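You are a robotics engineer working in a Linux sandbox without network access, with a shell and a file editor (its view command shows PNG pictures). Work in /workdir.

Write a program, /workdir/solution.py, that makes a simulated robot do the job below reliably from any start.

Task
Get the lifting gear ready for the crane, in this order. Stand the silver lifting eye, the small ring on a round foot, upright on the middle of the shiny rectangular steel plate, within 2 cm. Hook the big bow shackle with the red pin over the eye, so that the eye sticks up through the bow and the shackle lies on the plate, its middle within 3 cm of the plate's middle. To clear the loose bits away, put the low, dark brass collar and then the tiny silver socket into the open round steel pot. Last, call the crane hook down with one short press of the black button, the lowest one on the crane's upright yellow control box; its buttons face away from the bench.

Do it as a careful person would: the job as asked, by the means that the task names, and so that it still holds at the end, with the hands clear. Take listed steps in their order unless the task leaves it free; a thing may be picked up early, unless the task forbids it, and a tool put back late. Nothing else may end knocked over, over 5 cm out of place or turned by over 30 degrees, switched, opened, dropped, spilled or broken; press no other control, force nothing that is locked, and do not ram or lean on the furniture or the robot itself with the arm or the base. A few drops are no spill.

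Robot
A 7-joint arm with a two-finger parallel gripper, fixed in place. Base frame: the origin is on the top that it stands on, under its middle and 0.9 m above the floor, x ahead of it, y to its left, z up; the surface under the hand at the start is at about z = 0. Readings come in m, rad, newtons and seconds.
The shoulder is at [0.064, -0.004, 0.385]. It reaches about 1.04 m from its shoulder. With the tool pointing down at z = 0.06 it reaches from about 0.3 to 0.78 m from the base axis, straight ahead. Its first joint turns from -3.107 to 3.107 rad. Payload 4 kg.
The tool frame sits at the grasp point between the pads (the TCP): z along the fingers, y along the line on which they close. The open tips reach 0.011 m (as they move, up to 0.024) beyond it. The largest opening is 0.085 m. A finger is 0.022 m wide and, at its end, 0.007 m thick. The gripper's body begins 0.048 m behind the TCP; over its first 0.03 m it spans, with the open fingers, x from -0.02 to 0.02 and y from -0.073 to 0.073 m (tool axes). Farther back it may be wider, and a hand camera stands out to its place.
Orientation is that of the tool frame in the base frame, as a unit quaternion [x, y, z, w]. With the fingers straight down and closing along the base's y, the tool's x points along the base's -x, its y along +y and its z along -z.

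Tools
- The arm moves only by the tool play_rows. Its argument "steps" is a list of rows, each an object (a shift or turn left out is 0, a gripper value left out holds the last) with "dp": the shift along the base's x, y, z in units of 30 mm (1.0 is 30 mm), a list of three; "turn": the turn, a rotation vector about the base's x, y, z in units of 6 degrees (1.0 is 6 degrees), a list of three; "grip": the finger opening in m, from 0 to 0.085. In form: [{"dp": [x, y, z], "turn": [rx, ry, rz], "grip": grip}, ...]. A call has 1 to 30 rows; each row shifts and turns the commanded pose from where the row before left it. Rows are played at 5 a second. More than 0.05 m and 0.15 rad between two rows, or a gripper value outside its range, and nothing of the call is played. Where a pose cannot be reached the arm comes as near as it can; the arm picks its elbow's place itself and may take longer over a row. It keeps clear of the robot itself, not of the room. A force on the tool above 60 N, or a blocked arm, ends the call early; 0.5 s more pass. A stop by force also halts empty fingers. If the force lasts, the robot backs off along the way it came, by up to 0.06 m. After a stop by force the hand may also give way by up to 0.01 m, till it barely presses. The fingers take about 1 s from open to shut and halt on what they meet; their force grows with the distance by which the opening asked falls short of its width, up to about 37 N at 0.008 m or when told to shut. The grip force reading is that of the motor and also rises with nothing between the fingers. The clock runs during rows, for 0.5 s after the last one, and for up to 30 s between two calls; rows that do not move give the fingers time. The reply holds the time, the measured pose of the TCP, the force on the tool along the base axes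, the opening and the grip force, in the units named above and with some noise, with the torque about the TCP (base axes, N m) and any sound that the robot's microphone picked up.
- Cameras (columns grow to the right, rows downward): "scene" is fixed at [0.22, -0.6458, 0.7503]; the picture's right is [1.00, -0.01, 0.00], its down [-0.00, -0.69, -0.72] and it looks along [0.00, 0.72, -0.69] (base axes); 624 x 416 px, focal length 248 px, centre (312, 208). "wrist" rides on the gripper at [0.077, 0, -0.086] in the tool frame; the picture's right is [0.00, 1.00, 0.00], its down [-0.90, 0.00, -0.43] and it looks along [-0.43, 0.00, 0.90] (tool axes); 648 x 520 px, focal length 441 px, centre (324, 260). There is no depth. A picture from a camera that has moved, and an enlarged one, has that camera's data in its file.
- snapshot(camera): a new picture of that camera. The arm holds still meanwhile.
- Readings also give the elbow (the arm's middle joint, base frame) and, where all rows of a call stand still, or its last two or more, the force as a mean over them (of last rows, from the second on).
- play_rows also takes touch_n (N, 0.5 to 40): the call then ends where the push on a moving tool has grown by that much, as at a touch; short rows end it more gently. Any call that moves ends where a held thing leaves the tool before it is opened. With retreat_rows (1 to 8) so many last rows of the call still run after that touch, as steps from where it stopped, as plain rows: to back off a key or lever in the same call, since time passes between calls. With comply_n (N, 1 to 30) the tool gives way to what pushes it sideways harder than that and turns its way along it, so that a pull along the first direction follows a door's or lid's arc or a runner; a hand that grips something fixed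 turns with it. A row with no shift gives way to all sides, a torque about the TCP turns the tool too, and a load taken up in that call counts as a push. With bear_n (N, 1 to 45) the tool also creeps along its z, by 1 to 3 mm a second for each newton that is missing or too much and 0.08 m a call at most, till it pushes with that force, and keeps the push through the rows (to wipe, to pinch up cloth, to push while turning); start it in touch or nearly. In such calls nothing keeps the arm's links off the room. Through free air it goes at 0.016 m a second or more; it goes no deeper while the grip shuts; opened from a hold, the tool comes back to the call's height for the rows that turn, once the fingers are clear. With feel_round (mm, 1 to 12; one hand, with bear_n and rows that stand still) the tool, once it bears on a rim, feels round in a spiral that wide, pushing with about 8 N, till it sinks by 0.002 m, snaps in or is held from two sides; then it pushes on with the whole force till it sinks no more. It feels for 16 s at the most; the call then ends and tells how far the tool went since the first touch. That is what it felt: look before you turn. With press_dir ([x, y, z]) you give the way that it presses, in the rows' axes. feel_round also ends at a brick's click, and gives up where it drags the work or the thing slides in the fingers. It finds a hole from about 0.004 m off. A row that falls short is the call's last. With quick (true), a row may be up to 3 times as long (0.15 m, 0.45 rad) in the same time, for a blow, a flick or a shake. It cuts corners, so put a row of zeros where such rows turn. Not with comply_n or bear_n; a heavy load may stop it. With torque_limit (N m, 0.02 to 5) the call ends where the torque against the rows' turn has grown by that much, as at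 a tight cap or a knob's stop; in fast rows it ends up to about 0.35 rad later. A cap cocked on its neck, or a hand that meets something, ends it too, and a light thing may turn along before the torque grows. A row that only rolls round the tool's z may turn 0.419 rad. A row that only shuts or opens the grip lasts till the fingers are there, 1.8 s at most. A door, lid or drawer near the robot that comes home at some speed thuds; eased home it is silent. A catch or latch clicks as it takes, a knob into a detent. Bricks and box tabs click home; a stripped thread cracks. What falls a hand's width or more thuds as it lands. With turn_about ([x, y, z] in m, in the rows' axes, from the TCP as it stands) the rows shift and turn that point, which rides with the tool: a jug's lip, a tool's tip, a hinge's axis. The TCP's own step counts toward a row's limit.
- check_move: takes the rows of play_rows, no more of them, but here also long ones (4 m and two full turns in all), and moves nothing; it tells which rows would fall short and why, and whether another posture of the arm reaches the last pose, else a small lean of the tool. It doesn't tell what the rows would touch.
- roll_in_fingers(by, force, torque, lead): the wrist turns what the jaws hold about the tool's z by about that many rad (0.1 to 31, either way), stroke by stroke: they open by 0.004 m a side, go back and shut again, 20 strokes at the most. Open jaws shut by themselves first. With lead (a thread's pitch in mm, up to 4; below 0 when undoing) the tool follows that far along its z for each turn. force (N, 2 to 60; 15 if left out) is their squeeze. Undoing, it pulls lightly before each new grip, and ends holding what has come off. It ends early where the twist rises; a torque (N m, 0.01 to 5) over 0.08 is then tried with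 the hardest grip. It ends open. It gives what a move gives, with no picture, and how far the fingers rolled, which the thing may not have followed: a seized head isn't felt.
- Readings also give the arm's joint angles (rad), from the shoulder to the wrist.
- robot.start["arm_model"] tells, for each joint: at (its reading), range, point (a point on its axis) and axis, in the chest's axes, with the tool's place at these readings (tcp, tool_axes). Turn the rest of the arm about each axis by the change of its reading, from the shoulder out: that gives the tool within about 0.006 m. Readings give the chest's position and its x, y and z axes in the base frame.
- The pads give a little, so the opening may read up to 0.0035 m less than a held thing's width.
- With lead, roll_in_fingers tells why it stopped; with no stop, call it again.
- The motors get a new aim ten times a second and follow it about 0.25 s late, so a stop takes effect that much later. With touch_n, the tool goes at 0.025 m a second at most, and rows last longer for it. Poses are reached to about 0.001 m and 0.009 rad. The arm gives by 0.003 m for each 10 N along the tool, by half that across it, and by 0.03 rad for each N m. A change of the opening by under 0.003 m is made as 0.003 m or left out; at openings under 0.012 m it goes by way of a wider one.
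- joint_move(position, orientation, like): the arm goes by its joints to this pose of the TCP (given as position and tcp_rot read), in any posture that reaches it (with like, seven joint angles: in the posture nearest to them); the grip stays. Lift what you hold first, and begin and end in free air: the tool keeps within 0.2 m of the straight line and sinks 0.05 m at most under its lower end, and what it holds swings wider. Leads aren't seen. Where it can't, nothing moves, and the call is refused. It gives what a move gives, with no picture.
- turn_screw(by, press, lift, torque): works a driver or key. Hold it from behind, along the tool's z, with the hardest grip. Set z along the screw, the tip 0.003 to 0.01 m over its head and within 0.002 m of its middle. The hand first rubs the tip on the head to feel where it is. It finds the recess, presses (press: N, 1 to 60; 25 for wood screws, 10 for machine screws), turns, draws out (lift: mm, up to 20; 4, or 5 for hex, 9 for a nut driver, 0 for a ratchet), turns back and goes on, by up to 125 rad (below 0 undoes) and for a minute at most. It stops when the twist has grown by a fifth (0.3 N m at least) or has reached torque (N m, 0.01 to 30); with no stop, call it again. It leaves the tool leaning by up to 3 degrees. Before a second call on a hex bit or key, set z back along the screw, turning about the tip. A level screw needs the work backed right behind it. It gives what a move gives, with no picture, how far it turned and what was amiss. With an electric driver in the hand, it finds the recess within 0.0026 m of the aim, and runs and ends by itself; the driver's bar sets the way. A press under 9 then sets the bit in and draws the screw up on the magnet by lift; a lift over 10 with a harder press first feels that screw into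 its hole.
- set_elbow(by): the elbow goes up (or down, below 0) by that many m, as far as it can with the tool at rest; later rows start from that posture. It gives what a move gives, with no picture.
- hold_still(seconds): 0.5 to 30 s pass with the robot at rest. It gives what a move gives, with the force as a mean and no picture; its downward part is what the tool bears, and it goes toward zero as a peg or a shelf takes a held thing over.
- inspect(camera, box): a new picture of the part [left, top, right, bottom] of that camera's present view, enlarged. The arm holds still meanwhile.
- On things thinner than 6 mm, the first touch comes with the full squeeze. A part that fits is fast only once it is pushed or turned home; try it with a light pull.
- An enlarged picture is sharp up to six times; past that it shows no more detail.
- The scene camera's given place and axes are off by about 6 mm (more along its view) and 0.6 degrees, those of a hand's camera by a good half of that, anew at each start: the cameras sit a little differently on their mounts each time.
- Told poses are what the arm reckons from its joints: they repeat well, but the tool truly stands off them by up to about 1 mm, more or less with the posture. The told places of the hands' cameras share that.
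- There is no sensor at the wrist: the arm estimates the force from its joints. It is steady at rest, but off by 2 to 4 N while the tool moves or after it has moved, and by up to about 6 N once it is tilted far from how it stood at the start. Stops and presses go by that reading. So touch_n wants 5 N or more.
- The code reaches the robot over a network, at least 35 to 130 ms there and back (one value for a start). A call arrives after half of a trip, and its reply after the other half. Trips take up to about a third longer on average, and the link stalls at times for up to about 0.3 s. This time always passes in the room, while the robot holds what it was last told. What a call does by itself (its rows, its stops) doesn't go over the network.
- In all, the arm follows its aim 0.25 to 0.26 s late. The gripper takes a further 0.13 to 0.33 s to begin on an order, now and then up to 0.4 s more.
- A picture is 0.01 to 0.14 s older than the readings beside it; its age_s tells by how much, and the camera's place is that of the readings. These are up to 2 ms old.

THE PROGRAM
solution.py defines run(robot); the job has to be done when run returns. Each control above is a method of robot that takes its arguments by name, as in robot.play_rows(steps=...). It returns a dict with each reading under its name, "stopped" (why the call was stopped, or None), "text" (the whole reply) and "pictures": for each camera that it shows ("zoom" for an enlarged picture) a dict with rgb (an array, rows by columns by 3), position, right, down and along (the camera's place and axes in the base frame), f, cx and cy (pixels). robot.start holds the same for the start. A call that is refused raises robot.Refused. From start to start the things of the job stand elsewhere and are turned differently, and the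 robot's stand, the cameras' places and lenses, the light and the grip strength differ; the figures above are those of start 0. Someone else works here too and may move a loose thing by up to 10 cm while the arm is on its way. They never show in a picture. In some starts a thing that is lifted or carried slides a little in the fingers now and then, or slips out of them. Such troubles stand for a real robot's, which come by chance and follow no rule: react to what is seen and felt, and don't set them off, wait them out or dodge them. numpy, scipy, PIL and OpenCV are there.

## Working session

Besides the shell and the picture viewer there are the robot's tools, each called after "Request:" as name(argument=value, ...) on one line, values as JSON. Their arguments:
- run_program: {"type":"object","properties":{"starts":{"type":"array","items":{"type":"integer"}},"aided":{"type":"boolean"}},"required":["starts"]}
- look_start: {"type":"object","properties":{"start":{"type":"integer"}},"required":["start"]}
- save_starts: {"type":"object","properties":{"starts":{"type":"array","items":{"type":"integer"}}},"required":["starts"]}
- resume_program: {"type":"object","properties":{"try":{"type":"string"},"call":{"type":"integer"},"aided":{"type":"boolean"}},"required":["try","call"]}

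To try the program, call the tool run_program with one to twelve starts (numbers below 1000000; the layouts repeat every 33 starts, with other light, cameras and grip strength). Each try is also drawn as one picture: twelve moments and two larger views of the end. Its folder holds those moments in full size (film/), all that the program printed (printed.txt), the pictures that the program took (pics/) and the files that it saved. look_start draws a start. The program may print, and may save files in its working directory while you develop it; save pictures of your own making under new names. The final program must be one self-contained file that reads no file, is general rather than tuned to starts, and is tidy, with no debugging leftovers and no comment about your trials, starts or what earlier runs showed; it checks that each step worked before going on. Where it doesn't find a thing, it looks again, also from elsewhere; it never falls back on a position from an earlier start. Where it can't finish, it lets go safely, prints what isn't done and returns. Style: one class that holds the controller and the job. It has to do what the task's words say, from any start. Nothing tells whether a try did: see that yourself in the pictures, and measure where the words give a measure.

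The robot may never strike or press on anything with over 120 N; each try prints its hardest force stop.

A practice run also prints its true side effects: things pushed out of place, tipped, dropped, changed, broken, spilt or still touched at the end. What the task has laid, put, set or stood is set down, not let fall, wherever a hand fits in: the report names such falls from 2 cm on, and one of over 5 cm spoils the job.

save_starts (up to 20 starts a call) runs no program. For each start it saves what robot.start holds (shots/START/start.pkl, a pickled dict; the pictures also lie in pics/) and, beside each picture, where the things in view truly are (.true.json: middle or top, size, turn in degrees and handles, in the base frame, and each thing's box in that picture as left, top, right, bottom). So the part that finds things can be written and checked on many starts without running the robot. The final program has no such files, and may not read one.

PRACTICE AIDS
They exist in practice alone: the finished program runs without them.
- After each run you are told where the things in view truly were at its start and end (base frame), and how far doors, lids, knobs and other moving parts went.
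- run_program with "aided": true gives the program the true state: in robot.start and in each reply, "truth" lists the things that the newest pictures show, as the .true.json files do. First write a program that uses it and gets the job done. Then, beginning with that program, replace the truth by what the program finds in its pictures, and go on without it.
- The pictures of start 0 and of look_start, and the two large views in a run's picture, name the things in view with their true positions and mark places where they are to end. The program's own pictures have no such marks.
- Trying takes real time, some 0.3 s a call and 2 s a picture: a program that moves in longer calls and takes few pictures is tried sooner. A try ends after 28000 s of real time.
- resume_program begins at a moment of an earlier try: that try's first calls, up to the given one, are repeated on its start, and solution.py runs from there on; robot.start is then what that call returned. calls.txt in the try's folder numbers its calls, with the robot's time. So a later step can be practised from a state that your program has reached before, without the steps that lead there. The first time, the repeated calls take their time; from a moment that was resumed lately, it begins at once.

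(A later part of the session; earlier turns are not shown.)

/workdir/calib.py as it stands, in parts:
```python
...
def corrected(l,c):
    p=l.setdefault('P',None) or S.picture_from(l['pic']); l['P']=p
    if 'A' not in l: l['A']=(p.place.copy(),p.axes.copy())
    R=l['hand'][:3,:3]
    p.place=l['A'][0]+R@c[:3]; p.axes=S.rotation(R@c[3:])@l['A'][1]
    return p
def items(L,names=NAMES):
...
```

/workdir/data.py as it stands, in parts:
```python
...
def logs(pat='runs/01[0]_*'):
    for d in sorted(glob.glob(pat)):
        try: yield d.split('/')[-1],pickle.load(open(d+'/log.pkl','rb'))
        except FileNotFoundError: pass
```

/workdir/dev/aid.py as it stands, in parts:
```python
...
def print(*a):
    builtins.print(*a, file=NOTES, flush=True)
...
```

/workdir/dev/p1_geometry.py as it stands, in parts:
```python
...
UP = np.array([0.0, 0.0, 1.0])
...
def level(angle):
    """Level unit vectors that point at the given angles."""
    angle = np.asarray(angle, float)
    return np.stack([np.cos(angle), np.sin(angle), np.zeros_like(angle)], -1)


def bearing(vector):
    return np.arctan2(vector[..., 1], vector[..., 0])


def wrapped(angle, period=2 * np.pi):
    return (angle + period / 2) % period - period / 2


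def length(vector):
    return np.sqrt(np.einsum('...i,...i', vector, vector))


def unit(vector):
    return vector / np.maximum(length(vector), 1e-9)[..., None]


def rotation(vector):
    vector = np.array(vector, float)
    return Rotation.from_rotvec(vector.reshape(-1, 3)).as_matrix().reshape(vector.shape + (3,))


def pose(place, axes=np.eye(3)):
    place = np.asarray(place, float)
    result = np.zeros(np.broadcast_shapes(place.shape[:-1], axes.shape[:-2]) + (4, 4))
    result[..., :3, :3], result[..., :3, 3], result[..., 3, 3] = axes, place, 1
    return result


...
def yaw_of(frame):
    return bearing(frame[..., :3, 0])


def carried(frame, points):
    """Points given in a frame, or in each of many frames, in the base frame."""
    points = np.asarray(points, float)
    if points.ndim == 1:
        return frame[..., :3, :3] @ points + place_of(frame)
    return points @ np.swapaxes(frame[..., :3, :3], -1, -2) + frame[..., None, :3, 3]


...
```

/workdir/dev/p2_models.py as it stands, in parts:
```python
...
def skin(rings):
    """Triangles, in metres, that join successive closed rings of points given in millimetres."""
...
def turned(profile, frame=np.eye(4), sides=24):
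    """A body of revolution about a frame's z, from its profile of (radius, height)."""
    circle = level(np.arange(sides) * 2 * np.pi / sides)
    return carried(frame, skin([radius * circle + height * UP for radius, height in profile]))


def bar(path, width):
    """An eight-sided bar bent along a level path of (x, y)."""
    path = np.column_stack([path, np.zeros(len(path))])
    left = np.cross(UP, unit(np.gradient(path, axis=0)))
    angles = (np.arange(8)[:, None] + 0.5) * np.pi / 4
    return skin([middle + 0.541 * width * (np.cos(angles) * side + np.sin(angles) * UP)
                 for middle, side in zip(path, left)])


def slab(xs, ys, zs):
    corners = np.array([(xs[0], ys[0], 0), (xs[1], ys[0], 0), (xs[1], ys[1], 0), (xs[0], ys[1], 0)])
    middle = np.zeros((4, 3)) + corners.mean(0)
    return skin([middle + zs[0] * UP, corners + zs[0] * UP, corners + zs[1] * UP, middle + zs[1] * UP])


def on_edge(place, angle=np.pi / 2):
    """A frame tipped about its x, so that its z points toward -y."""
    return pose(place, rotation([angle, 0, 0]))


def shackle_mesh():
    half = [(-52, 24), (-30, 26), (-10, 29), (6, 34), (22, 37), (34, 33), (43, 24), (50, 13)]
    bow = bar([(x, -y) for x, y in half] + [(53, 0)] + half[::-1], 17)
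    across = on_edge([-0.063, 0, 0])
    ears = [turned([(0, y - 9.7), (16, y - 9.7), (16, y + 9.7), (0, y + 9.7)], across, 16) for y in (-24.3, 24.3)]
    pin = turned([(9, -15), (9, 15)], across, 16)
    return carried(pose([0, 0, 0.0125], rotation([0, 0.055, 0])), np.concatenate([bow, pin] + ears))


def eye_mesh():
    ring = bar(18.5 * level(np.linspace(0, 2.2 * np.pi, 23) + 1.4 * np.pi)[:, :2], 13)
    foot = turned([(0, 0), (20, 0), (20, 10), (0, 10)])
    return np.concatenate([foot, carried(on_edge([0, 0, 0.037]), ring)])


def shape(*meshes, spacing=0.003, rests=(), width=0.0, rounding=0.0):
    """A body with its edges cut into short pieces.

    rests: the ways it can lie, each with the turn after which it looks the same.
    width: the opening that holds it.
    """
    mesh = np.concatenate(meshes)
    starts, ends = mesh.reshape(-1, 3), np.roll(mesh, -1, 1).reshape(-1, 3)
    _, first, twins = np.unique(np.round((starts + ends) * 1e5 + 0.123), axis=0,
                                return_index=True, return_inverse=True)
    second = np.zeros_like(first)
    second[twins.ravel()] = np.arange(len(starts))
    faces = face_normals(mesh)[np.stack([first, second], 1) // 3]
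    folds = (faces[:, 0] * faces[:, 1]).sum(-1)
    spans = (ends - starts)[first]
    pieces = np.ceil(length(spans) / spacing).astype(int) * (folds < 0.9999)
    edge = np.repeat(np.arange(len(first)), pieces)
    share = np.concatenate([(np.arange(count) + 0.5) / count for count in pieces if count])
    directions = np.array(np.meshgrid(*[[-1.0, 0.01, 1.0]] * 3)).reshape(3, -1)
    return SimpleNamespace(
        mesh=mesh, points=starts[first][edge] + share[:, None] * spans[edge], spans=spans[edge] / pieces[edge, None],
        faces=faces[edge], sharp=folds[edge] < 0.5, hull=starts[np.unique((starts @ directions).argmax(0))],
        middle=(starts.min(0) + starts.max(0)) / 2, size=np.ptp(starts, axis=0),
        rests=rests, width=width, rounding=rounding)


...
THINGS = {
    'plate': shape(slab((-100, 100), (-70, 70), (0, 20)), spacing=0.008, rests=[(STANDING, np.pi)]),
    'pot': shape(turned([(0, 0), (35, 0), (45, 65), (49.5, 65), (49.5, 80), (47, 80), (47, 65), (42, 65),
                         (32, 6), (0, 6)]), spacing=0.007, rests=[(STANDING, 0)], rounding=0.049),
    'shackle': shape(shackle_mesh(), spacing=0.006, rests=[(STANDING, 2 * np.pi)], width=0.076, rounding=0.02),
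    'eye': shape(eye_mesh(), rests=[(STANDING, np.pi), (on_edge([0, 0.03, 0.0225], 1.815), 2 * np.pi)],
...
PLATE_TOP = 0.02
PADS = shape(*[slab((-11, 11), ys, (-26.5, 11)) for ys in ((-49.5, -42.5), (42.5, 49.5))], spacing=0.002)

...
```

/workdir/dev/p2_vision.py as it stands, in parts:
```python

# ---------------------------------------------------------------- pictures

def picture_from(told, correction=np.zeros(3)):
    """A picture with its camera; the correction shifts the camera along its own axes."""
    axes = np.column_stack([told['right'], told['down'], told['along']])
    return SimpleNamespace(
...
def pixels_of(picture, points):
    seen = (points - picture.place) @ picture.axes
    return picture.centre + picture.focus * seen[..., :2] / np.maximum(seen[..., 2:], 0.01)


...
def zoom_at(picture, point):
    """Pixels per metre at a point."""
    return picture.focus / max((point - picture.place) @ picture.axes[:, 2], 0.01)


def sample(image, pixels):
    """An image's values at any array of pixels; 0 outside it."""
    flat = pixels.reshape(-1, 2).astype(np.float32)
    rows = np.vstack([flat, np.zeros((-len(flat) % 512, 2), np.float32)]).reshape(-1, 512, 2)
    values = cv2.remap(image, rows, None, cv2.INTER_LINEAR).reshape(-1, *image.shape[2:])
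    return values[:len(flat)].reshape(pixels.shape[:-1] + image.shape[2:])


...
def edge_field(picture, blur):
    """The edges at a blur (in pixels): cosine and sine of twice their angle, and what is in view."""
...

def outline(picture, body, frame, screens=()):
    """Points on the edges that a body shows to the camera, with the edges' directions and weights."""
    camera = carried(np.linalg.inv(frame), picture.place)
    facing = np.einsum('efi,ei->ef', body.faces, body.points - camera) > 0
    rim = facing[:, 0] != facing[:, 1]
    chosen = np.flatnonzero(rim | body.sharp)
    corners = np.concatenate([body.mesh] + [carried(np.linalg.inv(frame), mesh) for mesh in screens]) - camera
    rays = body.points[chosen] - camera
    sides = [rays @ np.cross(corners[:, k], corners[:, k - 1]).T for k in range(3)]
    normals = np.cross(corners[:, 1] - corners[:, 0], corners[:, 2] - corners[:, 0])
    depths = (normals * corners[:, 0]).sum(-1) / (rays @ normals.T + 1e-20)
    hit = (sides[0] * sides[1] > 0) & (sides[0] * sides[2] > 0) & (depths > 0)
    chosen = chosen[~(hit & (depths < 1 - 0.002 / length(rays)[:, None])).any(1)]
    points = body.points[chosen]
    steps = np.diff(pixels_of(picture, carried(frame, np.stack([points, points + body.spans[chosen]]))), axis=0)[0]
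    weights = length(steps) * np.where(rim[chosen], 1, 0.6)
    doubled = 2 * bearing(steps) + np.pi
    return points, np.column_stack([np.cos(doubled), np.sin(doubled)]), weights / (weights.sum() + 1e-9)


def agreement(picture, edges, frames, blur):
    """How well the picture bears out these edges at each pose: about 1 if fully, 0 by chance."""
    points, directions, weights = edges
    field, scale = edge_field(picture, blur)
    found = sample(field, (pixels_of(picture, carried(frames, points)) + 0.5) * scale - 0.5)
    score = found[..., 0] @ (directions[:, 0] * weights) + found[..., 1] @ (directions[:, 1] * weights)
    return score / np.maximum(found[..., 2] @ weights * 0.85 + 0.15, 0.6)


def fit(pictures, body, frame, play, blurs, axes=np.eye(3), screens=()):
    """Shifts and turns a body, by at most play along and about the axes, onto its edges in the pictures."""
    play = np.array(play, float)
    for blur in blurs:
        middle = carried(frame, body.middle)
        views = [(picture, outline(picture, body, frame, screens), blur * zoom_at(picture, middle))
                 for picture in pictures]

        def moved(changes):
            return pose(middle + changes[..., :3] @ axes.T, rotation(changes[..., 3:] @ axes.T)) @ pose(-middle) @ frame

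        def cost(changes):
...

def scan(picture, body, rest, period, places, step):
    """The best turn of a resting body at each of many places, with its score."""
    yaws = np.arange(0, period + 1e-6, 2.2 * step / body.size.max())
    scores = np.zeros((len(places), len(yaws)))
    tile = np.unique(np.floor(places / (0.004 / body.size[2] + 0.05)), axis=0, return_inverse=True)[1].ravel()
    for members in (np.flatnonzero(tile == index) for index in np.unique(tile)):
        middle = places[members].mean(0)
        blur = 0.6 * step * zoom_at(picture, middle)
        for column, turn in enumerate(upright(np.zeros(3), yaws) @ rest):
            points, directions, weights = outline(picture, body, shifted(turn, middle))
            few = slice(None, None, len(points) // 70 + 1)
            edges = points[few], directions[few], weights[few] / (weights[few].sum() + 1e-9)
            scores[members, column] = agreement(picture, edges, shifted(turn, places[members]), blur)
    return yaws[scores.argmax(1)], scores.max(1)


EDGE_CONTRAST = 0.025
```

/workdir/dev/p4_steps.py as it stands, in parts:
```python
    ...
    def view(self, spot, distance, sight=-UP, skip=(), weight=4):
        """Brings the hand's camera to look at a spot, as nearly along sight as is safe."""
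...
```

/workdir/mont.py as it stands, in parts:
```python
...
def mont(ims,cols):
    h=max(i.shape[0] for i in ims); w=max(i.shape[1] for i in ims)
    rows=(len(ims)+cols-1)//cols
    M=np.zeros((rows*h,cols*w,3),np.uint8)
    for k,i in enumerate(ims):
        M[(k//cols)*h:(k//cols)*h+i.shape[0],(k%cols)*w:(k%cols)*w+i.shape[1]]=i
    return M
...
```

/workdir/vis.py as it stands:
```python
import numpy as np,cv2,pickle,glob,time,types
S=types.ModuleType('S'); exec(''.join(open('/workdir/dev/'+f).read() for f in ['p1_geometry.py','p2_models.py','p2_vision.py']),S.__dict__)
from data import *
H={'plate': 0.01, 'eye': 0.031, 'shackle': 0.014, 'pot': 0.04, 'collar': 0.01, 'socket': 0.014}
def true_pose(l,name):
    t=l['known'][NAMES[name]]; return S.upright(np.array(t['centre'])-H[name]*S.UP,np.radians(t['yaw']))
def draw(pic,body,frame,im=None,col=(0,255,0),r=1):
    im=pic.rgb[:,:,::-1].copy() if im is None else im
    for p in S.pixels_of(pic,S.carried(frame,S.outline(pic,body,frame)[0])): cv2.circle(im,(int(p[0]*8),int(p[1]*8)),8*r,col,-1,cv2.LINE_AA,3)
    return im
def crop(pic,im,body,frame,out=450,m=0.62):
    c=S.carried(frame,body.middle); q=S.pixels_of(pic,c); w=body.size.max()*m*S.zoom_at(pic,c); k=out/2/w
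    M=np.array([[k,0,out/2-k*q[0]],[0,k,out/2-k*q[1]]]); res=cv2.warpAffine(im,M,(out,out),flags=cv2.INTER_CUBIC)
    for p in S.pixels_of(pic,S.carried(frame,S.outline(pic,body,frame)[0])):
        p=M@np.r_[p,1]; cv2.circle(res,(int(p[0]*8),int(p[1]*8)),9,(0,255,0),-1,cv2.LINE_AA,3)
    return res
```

View /workdir/view/a.png

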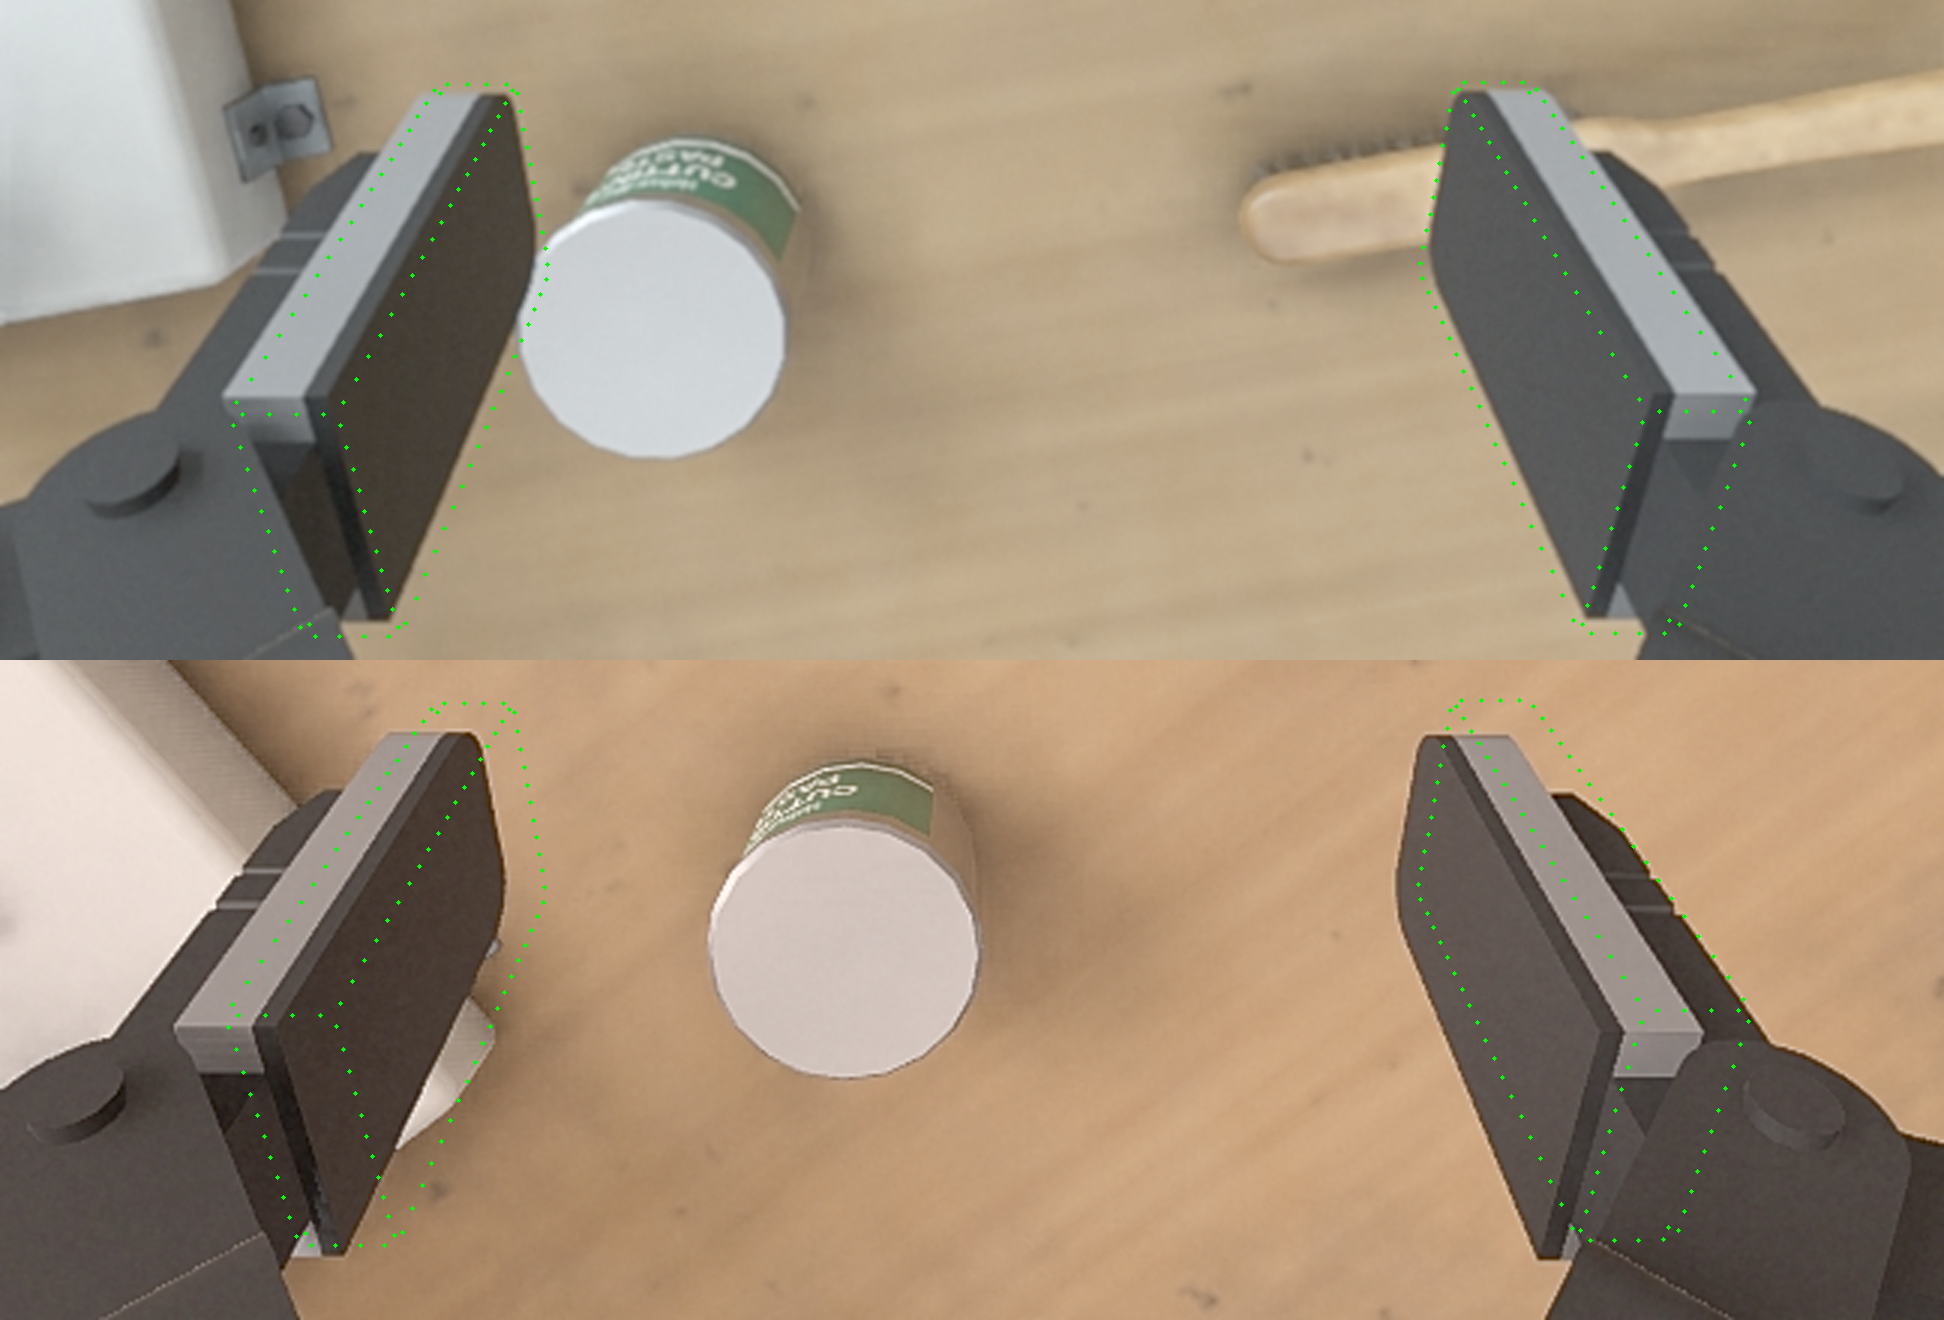

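```bash
cd /workdir; cat > t1.py <<'E'
from calib import *
S.PADS=S.shape(*[S.slab((-11, 11), ys, (-26.5, 10.7)) for ys in ((-49.3, -44.2),(-44.1,-42.5), (42.5, 44.1),(44.2,49.3))], spacing=0.002)
def padfit(l,play):
    p=corrected(l,np.zeros(6))
    f,s=S.fit([p],S.PADS,l['hand'],play,(0.004,0.002,0.001,0.0005,0.0003),axes=p.axes)
    # the camera seen from the true hand
    M=l['hand']@np.linalg.inv(f); place=S.carried(M,p.place); R=l['hand'][:3,:3]
    return np.r_[R.T@(place-p.place), R.T@S.Rotation.from_matrix(M[:3,:3]).as_rotvec()],s
if __name__=='__main__':
  res={}
  for name,L in logs():
    out=[padfit(l,(0.012,0.012,0.012,0,0,0.015)) for l in L if l['tag'] in('survey0','survey1','survey2','survey3','survey4')]
    c=np.array([o[0] for o in out]); m=np.median(c,0); res[name]=m
    print(name,np.round(m[:3]*1000,1),np.round(np.degrees(m[3:]),2),'sd',np.round(c[:,:3].std(0)*1000,1),np.round([o[1] for o in out],2))
  pickle.dump(res,open('calib_pad.pkl','wb'))
E
python t1.py
```

```text
010_start0 [ 6.1  0.  -1.2] [-0.32 -0.    0.67] sd [5.1 2.8 3.2] [0.3  0.56 0.31 0.25 0.68]
010_start1 [ 3.2 -4.5  0.1] [-0.25 -0.    0.53] sd [4.  5.2 5.4] [0.26 0.25 0.46 0.29 0.37]
010_start10 [4.  0.7 0.8] [ 0.2  -0.   -0.41] sd [5.  2.1 2.3] [0.28 0.58 0.62 0.4  0.6  0.25 0.6 ]
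010_start12 [ 9.6 -0.6 -0.1] [-0.09 -0.    0.19] sd [2.6 4.6 5.3] [0.48 0.35 0.29 0.37 0.29]
010_start13 [-2.6 -0.8  2.9] [ 0.21  0.   -0.43] sd [4.1 2.4 2.9] [0.53 0.23 0.35 0.56 0.57]
010_start2 [ 1.2 -1.5  1. ] [-0.01 -0.    0.02] sd [8.9 0.7 2.7] [0.24 0.4  0.43 0.55 0.57]
010_start3 [-1.2  3.4  1.4] [-0.07 -0.    0.14] sd [0.3 0.8 1.1] [0.55 0.52 0.52 0.56 0.54]
010_start4 [ 8.  -5.  -4.3] [-0.15  0.    0.32] sd [2.2 1.9 1.3] [0.31 0.35 0.34 0.38 0.32 0.35 0.44]
010_start5 [ 5.  -0.2 -2.6] [ 0.22  0.   -0.47] sd [2.1 1.2 1.7] [0.34 0.36 0.61 0.6  0.58]
010_start7 [3.7 0.7 1.1] [ 0.12 -0.   -0.26] sd [3.3 2.6 3.3] [0.24 0.4  0.32 0.43 0.3 ]
010_start8 [ 2.8  4.7 -1.5] [-0.18 -0.    0.37] sd [7.5 2.  2.7] [0.28 0.52 0.3  0.28 0.54 0.54 0.56 0.56 0.22 0.55 0.61 0.56 0.57 0.24
 0.55]
010_start9 [-0.2 -1.9  2.8] [-0.07  0.    0.14] sd [8.9 1.  1.4] [0.2  0.72 0.32 0.8  0.78]
```

```bash
cd /workdir; python - <<'E'
s=open('dev/p2_vision.py').read()
s=s.replace("\n\nEDGE_CONTRAST = 0.025\n","").replace("\n\nEDGE_CONTRAST = 0.025","")
a=s.index("def outline("); b=s.index("def scan(")
s=s[:a]+'''def outline(picture, body, frame, screens=()):
    """Points on the edges that a body shows to the camera, with the edges' normals and weights."""
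    camera = carried(np.linalg.inv(frame), picture.place)
    facing = np.einsum('efi,ei->ef', body.faces, body.points - camera) > 0
    rim = facing[:, 0] != facing[:, 1]
    chosen = np.flatnonzero(rim | body.sharp)
    corners = np.concatenate([body.mesh] + [carried(np.linalg.inv(frame), mesh) for mesh in screens]) - camera
    rays = body.points[chosen] - camera
    sides = [rays @ np.cross(corners[:, k], corners[:, k - 1]).T for k in range(3)]
    normals = np.cross(corners[:, 1] - corners[:, 0], corners[:, 2] - corners[:, 0])
    depths = (normals * corners[:, 0]).sum(-1) / (rays @ normals.T + 1e-20)
    hit = (sides[0] * sides[1] > 0) & (sides[0] * sides[2] > 0) & (depths > 0)
    chosen = chosen[~(hit & (depths < 1 - 0.002 / length(rays)[:, None])).any(1)]
    points = body.points[chosen]
    steps = np.diff(pixels_of(picture, carried(frame, np.stack([points, points + body.spans[chosen]]))), axis=0)[0]
    weights = length(steps) * np.where(rim[chosen], 1, 0.6)
    return points, bearing(steps) + np.pi / 2, weights / (weights.sum() + 1e-9)


def response(picture, pixels, normals, blur):
    """How clearly the picture shows an edge with that normal at each pixel, and whether that is in view."""
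    field, scale = edge_field(picture, blur)
    found = sample(field, (pixels + 0.5) * scale - 0.5)
    return found[..., 0] * np.cos(2 * normals) + found[..., 1] * np.sin(2 * normals), found[..., 2]


def agreement(picture, edges, frames, blur):
    """How well the picture bears out these edges at each pose: about 1 if fully, 0 by chance."""
    points, normals, weights = edges
    shown, in_view = response(picture, pixels_of(picture, carried(frames, points)), normals, blur)
    return shown @ weights / np.maximum(in_view @ weights * 0.85 + 0.15, 0.6)


def fit(pictures, body, frame, play, coarse, fine, axes=np.eye(3), screens=()):
    """Moves a body, by about play along and about the axes, onto its edges; returns its pose and score.

    Many poses are tried on edges blurred by coarse; the best few are drawn onto ever finer ones.
    """
    play, middle = np.array(play, float), carried(frame, body.middle)
    zooms = [zoom_at(picture, middle) for picture in pictures]

    def moved(changes):
        changes = changes * play
        return pose(middle + changes[..., :3] @ axes.T, rotation(changes[..., 3:] @ axes.T)) @ pose(-middle) @ frame

    def views_at(change):
        return [(picture, outline(picture, body, moved(change), screens), zoom)
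                for picture, zoom in zip(pictures, zooms)]

    def score(views, changes, blur):
        return np.mean([agreement(picture, edges, moved(changes), blur * zoom) for picture, edges, zoom in views], 0)

    def draw(views, change, blur):
        frames, rows, misses = moved(change + np.vstack([np.zeros(6), 0.01 * np.eye(6)])), [], []
        for picture, (points, normals, weights), zoom in views:
            pixels, across = pixels_of(picture, carried(frames, points)), level(normals)[:, :2]
            reach, offsets = max(blur * zoom, 1), np.linspace(-3, 3, 13)
            shown = response(picture, pixels[0] + reach * offsets[:, None, None] * across, normals, reach)[0]
            pull = np.maximum(shown.T, 0) ** 2 * np.exp(-offsets ** 2 / 8)
            trust = np.sqrt(400 * weights * pull.max(1))
            rows.append(trust[:, None] * ((pixels[1:] - pixels[0]) * across).sum(-1).T * 100 / reach)
            misses.append(trust * 1.5 * (pull @ offsets) / (pull.sum(1) + 1e-6))
        rows, misses = np.vstack(rows + [np.eye(6)]), np.hstack(misses + [-change])
        return np.clip(change + np.linalg.solve(rows.T @ rows, rows.T @ misses), -1.5, 1.5)

    spread = play * np.repeat([1, body.size.max() / 3], 3) / coarse
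    pool = np.random.default_rng(0).uniform(-1, 1, (int(min(np.prod(np.maximum(1.5 * spread, 1)), 4000)) + 20, 6))
    pool[0] = 0
    scores, results = score(views_at(pool[0]), pool, coarse), []
    while len(results) < 4 and scores.max() > -1:
        change = pool[scores.argmax()] * (play > 0)
        scores[length((pool - change) * spread) < 3] = -1
        for blur in np.geomspace(coarse, fine, 3):
            views = views_at(change)
            for _ in range(3):
                change = draw(views, change, blur)
        results.append((moved(change), score(views, change, fine)))
    return max(results, key=lambda result: result[1])


'''+s[b:]
s=s.replace("# ---------------------------------------------------------------- pictures\n","# ---------------------------------------------------------------- pictures\n\nEDGE_CONTRAST = 0.025\n\n")
open('dev/p2_vision.py','w').write(s)
s=open('t1.py').read()
s=s.replace("(0.004,0.002,0.001,0.0005,0.0003),axes","0.001,0.0003,axes").replace("0,0,0.015","0.004,0.004,0.01")
open('t1.py','w').write(s)
E
time python t1.py
```

```text
010_start0 [ 2.6  0.7 -1.3] [-0.22  0.1  -0.17] sd [0.2 0.5 0.5] [0.74 0.68 0.65 0.73 0.72]
010_start1 [-1.4 -3.5 -1.4] [-0.08 -0.23  0.05] sd [0.2 0.8 0.3] [0.72 0.73 0.73 0.74 0.76]
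010_start10 [ 3.2 -0.2 -3. ] [ 0.1   0.07 -0.24] sd [0.4 0.3 0.3] [0.71 0.73 0.75 0.71 0.72 0.72 0.73]
010_start12 [3.5 1.  3.4] [ 0.1  -0.19  0.22] sd [0.5 0.4 0.2] [0.75 0.72 0.75 0.79 0.79]
010_start13 [-2.8 -1.  -1.6] [-0.11 -0.14  0.09] sd [0.4 0.4 0.4] [0.73 0.71 0.74 0.69 0.75]
010_start2 [ 0.5 -1.4 -2.4] [-0.19 -0.11  0.09] sd [0.6 0.4 0.4] [0.71 0.73 0.73 0.75 0.75]
010_start3 [-1.   3.4 -2.9] [ 0.24 -0.02  0.04] sd [0.3 0.5 0.3] [0.75 0.73 0.73 0.76 0.73]
010_start4 [ 4.4 -3.  -3.7] [ 0.06 -0.21 -0.01] sd [0.4 0.5 0.1] [0.75 0.75 0.7  0.75 0.75 0.76 0.74]
010_start5 [ 5.3 -0.6 -5.5] [ 0.18 -0.27 -0.55] sd [0.3 0.3 0.2] [0.7  0.7  0.71 0.71 0.7 ]
010_start7 [-0.   1.1  1.6] [ 0.13 -0.11  0.  ] sd [0.3 0.6 0.3] [0.78 0.79 0.73 0.79 0.73]
010_start8 [ 2.8  3.7 -5.3] [ 0.27  0.03 -0.49] sd [0.4 0.3 0.3] [0.7  0.72 0.73 0.73 0.74 0.71 0.72 0.74 0.76 0.72 0.75 0.73 0.71 0.75
 0.72]
010_start9 [-0.7 -1.5  3.1] [-0.02 -0.17 -0.29] sd [0.5 0.9 0.1] [0.78 0.8  0.81 0.83 0.79]
real	0m10.487s
user	0m17.855s
sys	0m0.880s
```

```bash
cd /workdir; export OMP_NUM_THREADS=1 OPENBLAS_NUM_THREADS=1; cat > t2.py <<'E'
from calib import *
import sys
C=pickle.load(open('calib_pad.pkl','rb'))
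n=sys.argv[1]; tags=sys.argv[2].split(','); ims=[]
for name,L in logs(sys.argv[3]):
  for tag in tags:
    for l in [l for l in L if l['tag']==tag][:1]:
        p=corrected(l,C[name]); f0=true_pose(l,n)
        f,s=S.fit([p],S.THINGS[n],f0,(0.004,0.004,0,0,0,0.1),0.001,0.0004)
        print(name,tag,np.round((f-f0)[:2,3]*1000,1),round(np.degrees(S.wrapped(S.yaw_of(f)-S.yaw_of(f0))),1),round(s,2))
        im=(255*(p.rgb[:,:,::-1]/255)**0.75).astype(np.uint8)
        ims.append(crop(p,im,S.THINGS[n],f,int(sys.argv[4]),float(sys.argv[5])))
cv2.imwrite('view/a.png',mont(ims,1800//int(sys.argv[4])))
E
python t2.py eye hover_z_eye,look_z_eye,survey1_z_eye 'runs/010_start[39]' 600 0.58
```

```text
010_start3 hover_z_eye [ 0.1 -0.3] -0.3 0.78
010_start3 look_z_eye [1.3 0.2] 0.5 0.78
010_start3 survey1_z_eye [0.9 0.3] 0.2 0.65
010_start9 hover_z_eye [-0.1 -1.1] -0.2 0.79
010_start9 look_z_eye [-0.1 -0.2] -0.1 0.76
010_start9 survey1_z_eye [ 0.3 -0.8] -1.5 0.64
```

View /workdir/view/a.png

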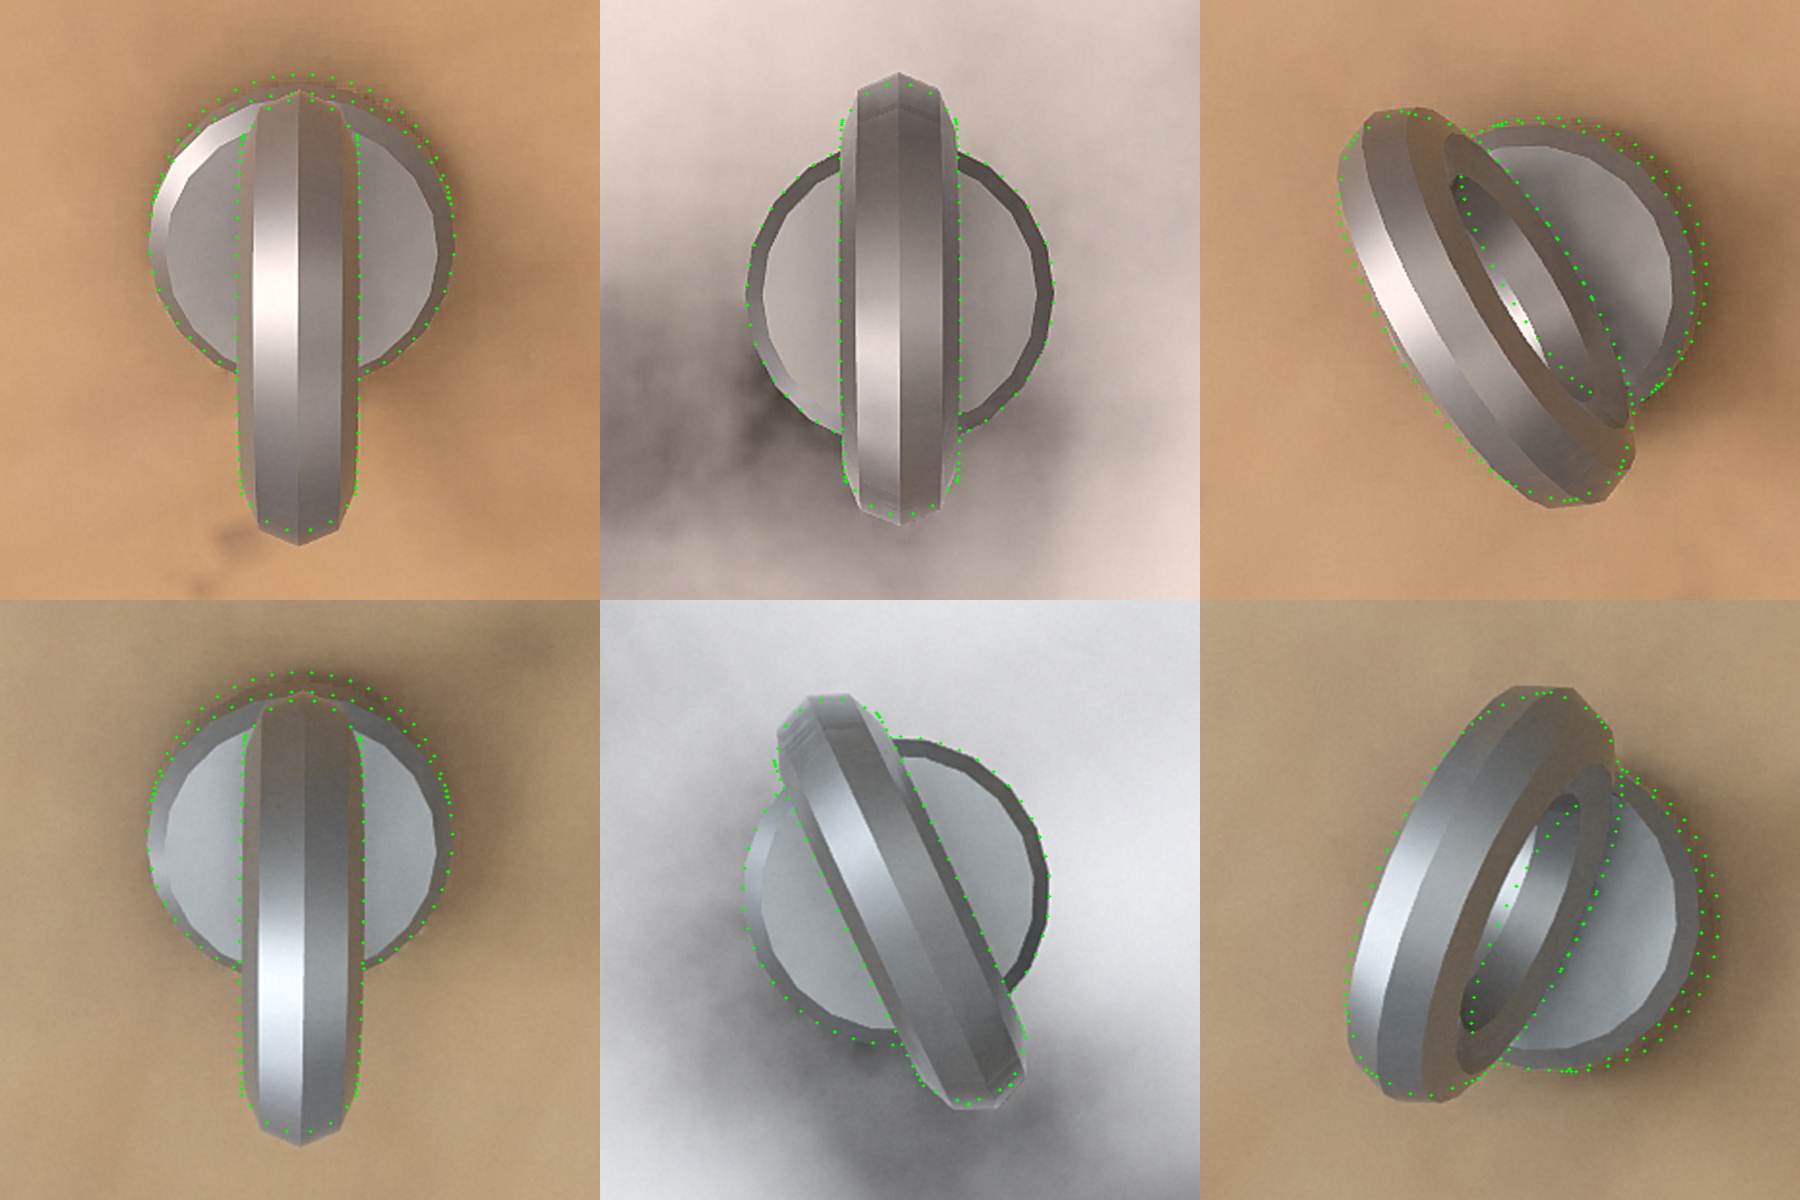

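```bash
cd /workdir; export OMP_NUM_THREADS=1 OPENBLAS_NUM_THREADS=1; python t2.py shackle hover_shackle,look_z_shackle,survey0 'runs/010_start[39]' 600 0.55
```

```text
010_start3 hover_shackle [0.3 0.8] -0.1 0.7
010_start3 look_z_shackle [ 0.7 -0.2] -0.4 0.76
010_start3 survey0 [1.6 1.4] -0.1 0.8
010_start9 hover_shackle [-0.1  0.6] -0.3 0.71
010_start9 look_z_shackle [-1.3 -0.1] 0.3 0.7
010_start9 survey0 [-0.1 -1. ] -0.1 0.77
```

View /workdir/view/a.png

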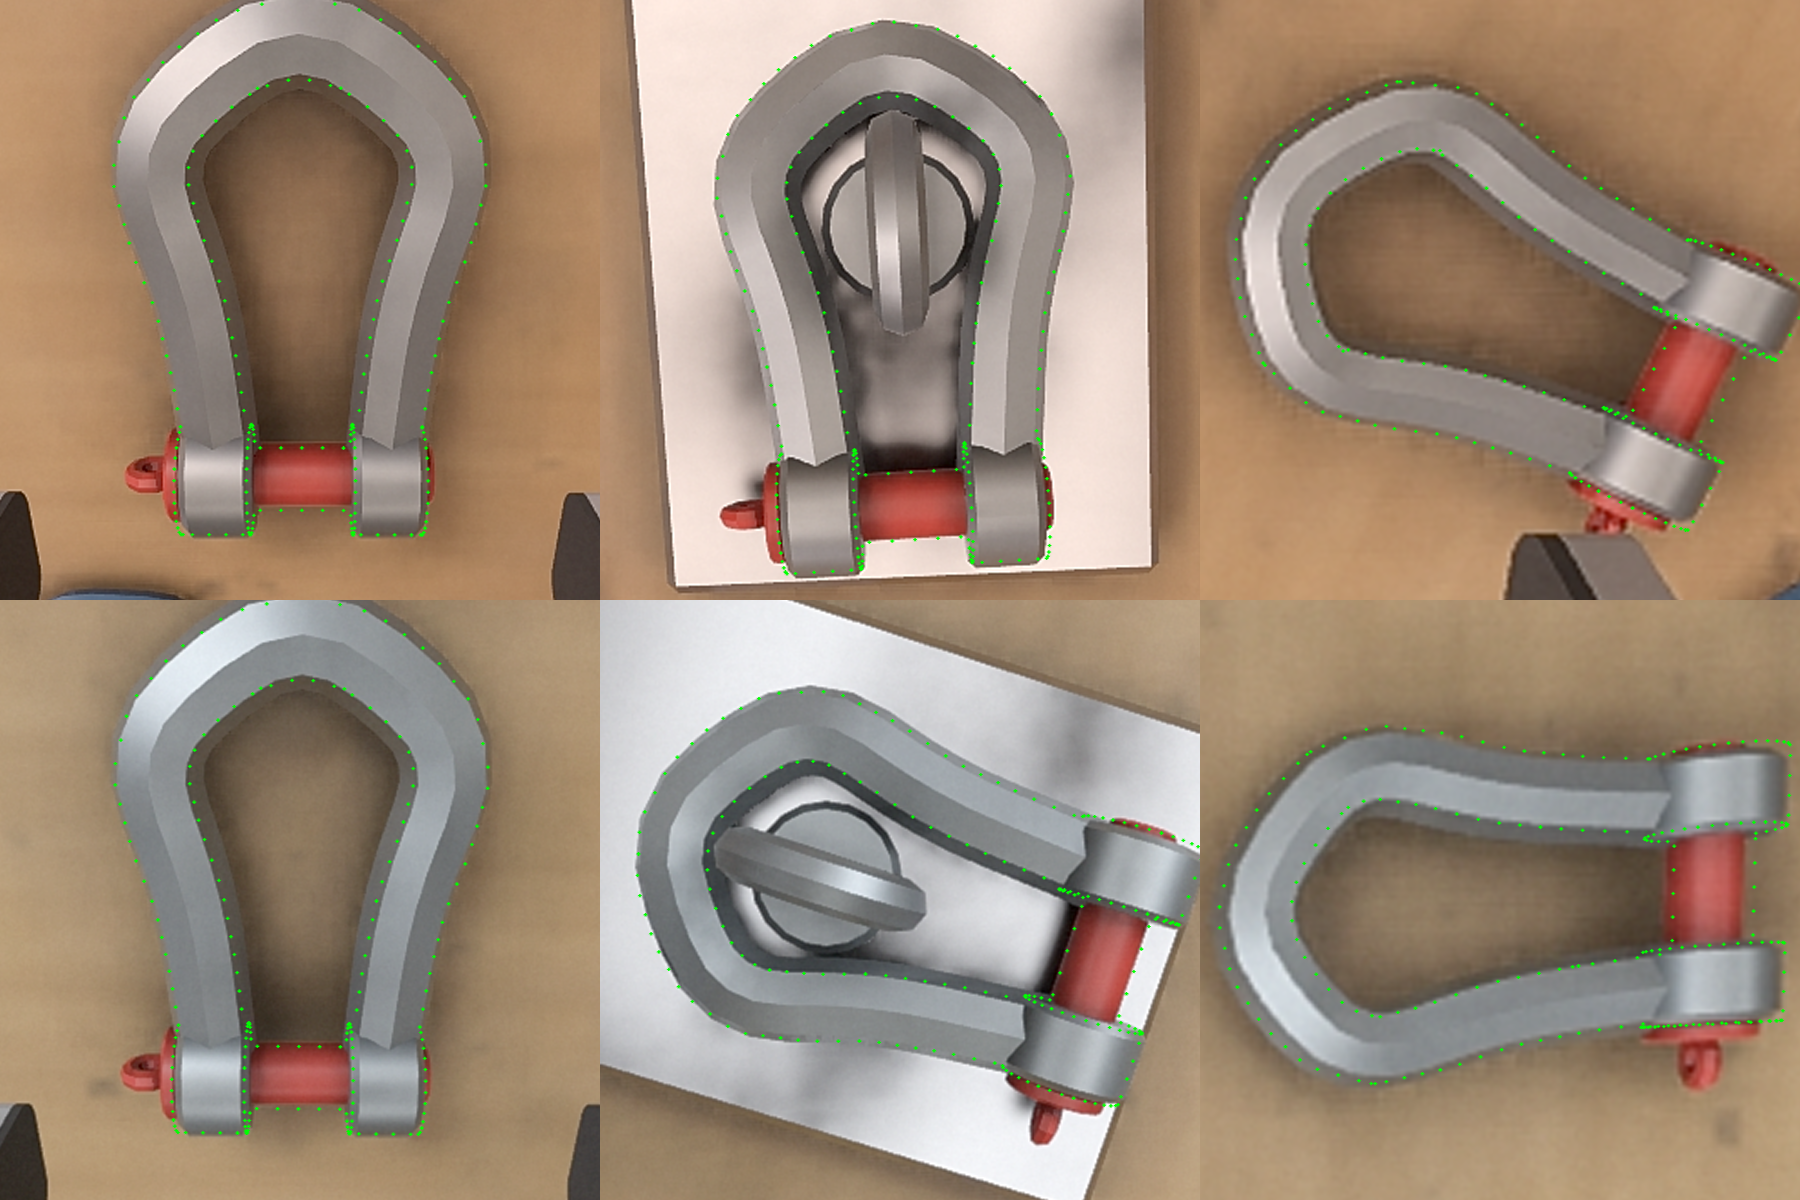

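```bash
cd /workdir; export OMP_NUM_THREADS=1 OPENBLAS_NUM_THREADS=1; python - <<'E'
s=open('dev/p2_models.py').read()
a=s.index("def bar("); b=s.index("def slab(")
s=s[:a]+'''def bar(path, radius, sides):
    """A many-sided bar bent along a level path of (x, y)."""
    path = np.column_stack([path, np.zeros(len(path))])
    left = np.cross(UP, unit(np.gradient(path, axis=0)))
    angles = np.arange(sides)[:, None] * 2 * np.pi / sides
    return skin([middle + radius * (np.cos(angles) * side + np.sin(angles) * UP) for middle, side in zip(path, left)])


'''+s[b:]
s=s.replace("sharp=folds[edge] < 0.5","sharp=folds[edge] < 0.85").replace(", 17)",", 10, 8)").replace("[:, :2], 13)","[:, :2], 6.8, 10)")
open('dev/p2_models.py','w').write(s)
E
cat > meshopt.py <<'E'
from calib import *
import sys
C=pickle.load(open('calib_pad.pkl','rb'))
def shackle(p):
    half=[(-52,p[0]),(-30,p[1]),(-10,p[2]),(6,p[3]),(p[15],p[4]),(32,p[5]),(p[6],24),(p[7],12)]
    bow=S.bar([(x,-y) for x,y in half]+[(p[8],0)]+half[::-1],p[9],8)
    across=S.on_edge([-p[10]/1000,0,0])
    ears=[S.turned([(0,y-p[11]),(p[12],y-p[11]),(p[12],y+p[11]),(0,y+p[11])],across,16) for y in (-p[13],p[13])]
    pin=S.turned([(p[14],-15),(p[14],15)],across,16)
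    return S.shape(S.carried(S.pose([0,0,p[16]/1000],S.rotation([0,p[17]/100,0])),np.concatenate([bow,pin]+ears)),spacing=0.005)
def eye(p):
    ring=S.bar(p[0]*S.level(np.linspace(0,2.2*np.pi,23)+1.4*np.pi)[:,:2],p[1],10)
    return S.shape(S.turned([(0,0),(p[3],0),(p[3],p[4]),(p[5],p[6]),(0,p[6])]),S.carried(S.on_edge([0,0,p[2]/1000]),ring))
def pot(p): return S.shape(S.turned([(0,0),(p[0],0),(p[1],p[2]),(p[3],p[2]),(p[3],p[4]),(p[5],p[4]),(p[5],p[6]),(p[7],p[6]),(p[8],p[9]),(0,p[9])]),spacing=0.007)
def collar(p): return S.shape(S.turned([(p[0],0),(p[1],0),(p[1],p[2]),(p[0],p[2]),(p[0],0)]))
def socket(p): return S.shape(S.turned([(p[0],0),(p[1],0),(p[2],p[3]),(p[0],p[3]),(p[0],0)]),spacing=0.002)
def plate(p): return S.shape(S.slab((-p[0],p[0]),(-p[1],p[1]),(0,p[2])),spacing=0.008)
P0=dict(shackle=[23.5,25,28,33,36,33,42,49,52,10,63,9.5,15.5,24.3,9,21,12.5,5.5],eye=[19,6.8,37,19.8,8,17.5,11],
 pot=[38,45,65,49.5,80,47,65,43,35.5,6],collar=[8.2,17.7,20],socket=[7,9,9.5,28],plate=[100,70,20])
for n in sys.argv[1:]:
    make=globals()[n]; p=np.array(P0[n],float); D=[]
    for name,L in logs():
        it=items(L,[n])
        if n in('shackle',): it=it[:2]+it[-1:]
        else: it=it[:2]+it[-2:]
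        for l,_,f in it:
            pic=corrected(l,C[name]); D.append([pic,f,f])
    for step in (1,0.5,0.5,0.25):
        b=make(p)
        for d in D: d[2],_=S.fit([d[0]],b,d[1],(0.004,0.004,0,0,0,0.05),0.001,0.0004)
        def sc(p):
            b=make(p); return np.mean([S.agreement(pic,S.outline(pic,b,f),f,max(1,0.0006*step*S.zoom_at(pic,f[:3,3]))) for pic,_,f in D])
        best=sc(p)
        for k in range(len(p)):
            for sg in (1,-1):
                moved=False
                for _ in range(3):
                    q=p.copy(); q[k]+=sg*step; v=sc(q)
                    if v>best+2e-4: p,best,moved=q,v,True
                    else: break
                if moved: break
    e=np.array([S.carried(np.linalg.inv(t),f[:3,3])[:2] for _,t,f in D])*1000
    print(n,len(D),p.tolist(),round(best,3),'offset',e.mean(0).round(2),e.std(0).round(2),flush=True)
E
(python meshopt.py shackle plate > o1.txt &  python meshopt.py eye pot collar socket > o2.txt; wait); cat o1.txt o2.txt
```

```text
shackle 28 [24.0, 25.0, 28.0, 32.25, 36.0, 32.75, 41.0, 49.0, 52.25, 11.0, 62.0, 9.25, 16.5, 23.05, 9.0, 20.0, 11.0, 6.5] 0.814 offset [ 0.68 -0.42] [1.47 0.81]
plate 10 [97.25, 67.0, 20.5] 0.975 offset [ 0.7  -0.16] [0.9  0.35]
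eye 48 [19.5, 6.8, 37.0, 19.8, 11.25, 17.5, 13.75] 0.55 offset [ 0.37 -0.24] [1.35 1.31]
pot 48 [38.0, 46.0, 63.5, 49.5, 78.0, 46.5, 61.75, 41.75, 35.5, 7.0] 0.896 offset [-0.16  0.26] [0.82 0.87]
collar 48 [7.949999999999999, 18.2, 20.0] 0.674 offset [-0.06 -0.18] [1.28 1.01]
socket 48 [8.75, 9.5, 8.5, 30.25] 0.616 offset [-0.44  0.35] [1.34 1.63]
```

```bash
cd /workdir; export OMP_NUM_THREADS=1 OPENBLAS_NUM_THREADS=1; python - <<'E'
s=open('dev/p2_models.py').read()
a=s.index("def shackle_mesh("); b=s.index("def shape(")
s=s[:a]+'''def shackle_mesh():
    half = [(-52, 24), (-30, 25), (-10, 28), (6, 32.3), (20, 36), (32, 32.8), (41, 24), (49, 12)]
    bow = bar([(x, -y) for x, y in half] + [(52.3, 0)] + half[::-1], 11, 8)
    across = on_edge([-0.062, 0, 0])
    ears = [turned([(0, y - 9.3), (16.3, y - 9.3), (16.3, y + 9.3), (0, y + 9.3)], across, 16) for y in (-23, 23)]
    pin = turned([(9, -15), (9, 15)], across, 16)
    return carried(pose([0, 0, 0.0125], rotation([0, 0.06, 0])), np.concatenate([bow, pin] + ears))


def eye_mesh():
    ring = bar(19.5 * level(np.linspace(0, 2.2 * np.pi, 23) + 1.4 * np.pi)[:, :2], 6.8, 10)
    foot = turned([(0, 0), (19.8, 0), (19.8, 11), (17.5, 13.5), (0, 13.5)])
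    return np.concatenate([foot, carried(on_edge([0, 0, 0.037]), ring)])


'''+s[b:]
s=s.replace("slab((-100, 100), (-70, 70), (0, 20))","slab((-97.5, 97.5), (-67.5, 67.5), (0, 20))")
s=s.replace("""[(0, 0), (35, 0), (45, 65), (49.5, 65), (49.5, 80), (47, 80), (47, 65), (42, 65),
                         (32, 6), (0, 6)]""","""[(0, 0), (38, 0), (46, 63), (49.5, 63), (49.5, 79), (46.5, 79), (46.5, 62), (42, 62),
                         (35.5, 6.5), (0, 6.5)]""")
s=s.replace("PADS = shape(*[slab((-11, 11), ys, (-26.5, 11)) for ys in ((-49.5, -42.5), (42.5, 49.5))], spacing=0.002)",
"PADS = shape(*[slab((-11, 11), ys, (-26.5, 10.7))\n               for ys in ((-49.3, -44.2), (-44.1, -42.5), (42.5, 44.1), (44.2, 49.3))], spacing=0.002)")
open('dev/p2_models.py','w').write(s)
E
for n in socket collar eye; do python t2.py $n hover_z_$n,survey1_z_$n,survey3_z_$n 'runs/010_start[29]' 300 0.7 >/dev/null; cp view/a.png view/$n.png; done; python t2.py pot look_z_pot,holding_z_pot,survey3 'runs/010_start[29]' 300 0.7 > /dev/null; python -c "
import cv2,numpy as np
cv2.imwrite('view/a.png',np.vstack([cv2.imread('view/%s.png'%n) for n in ('socket','collar','eye','a')]))"
```

```text
(no output)
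```

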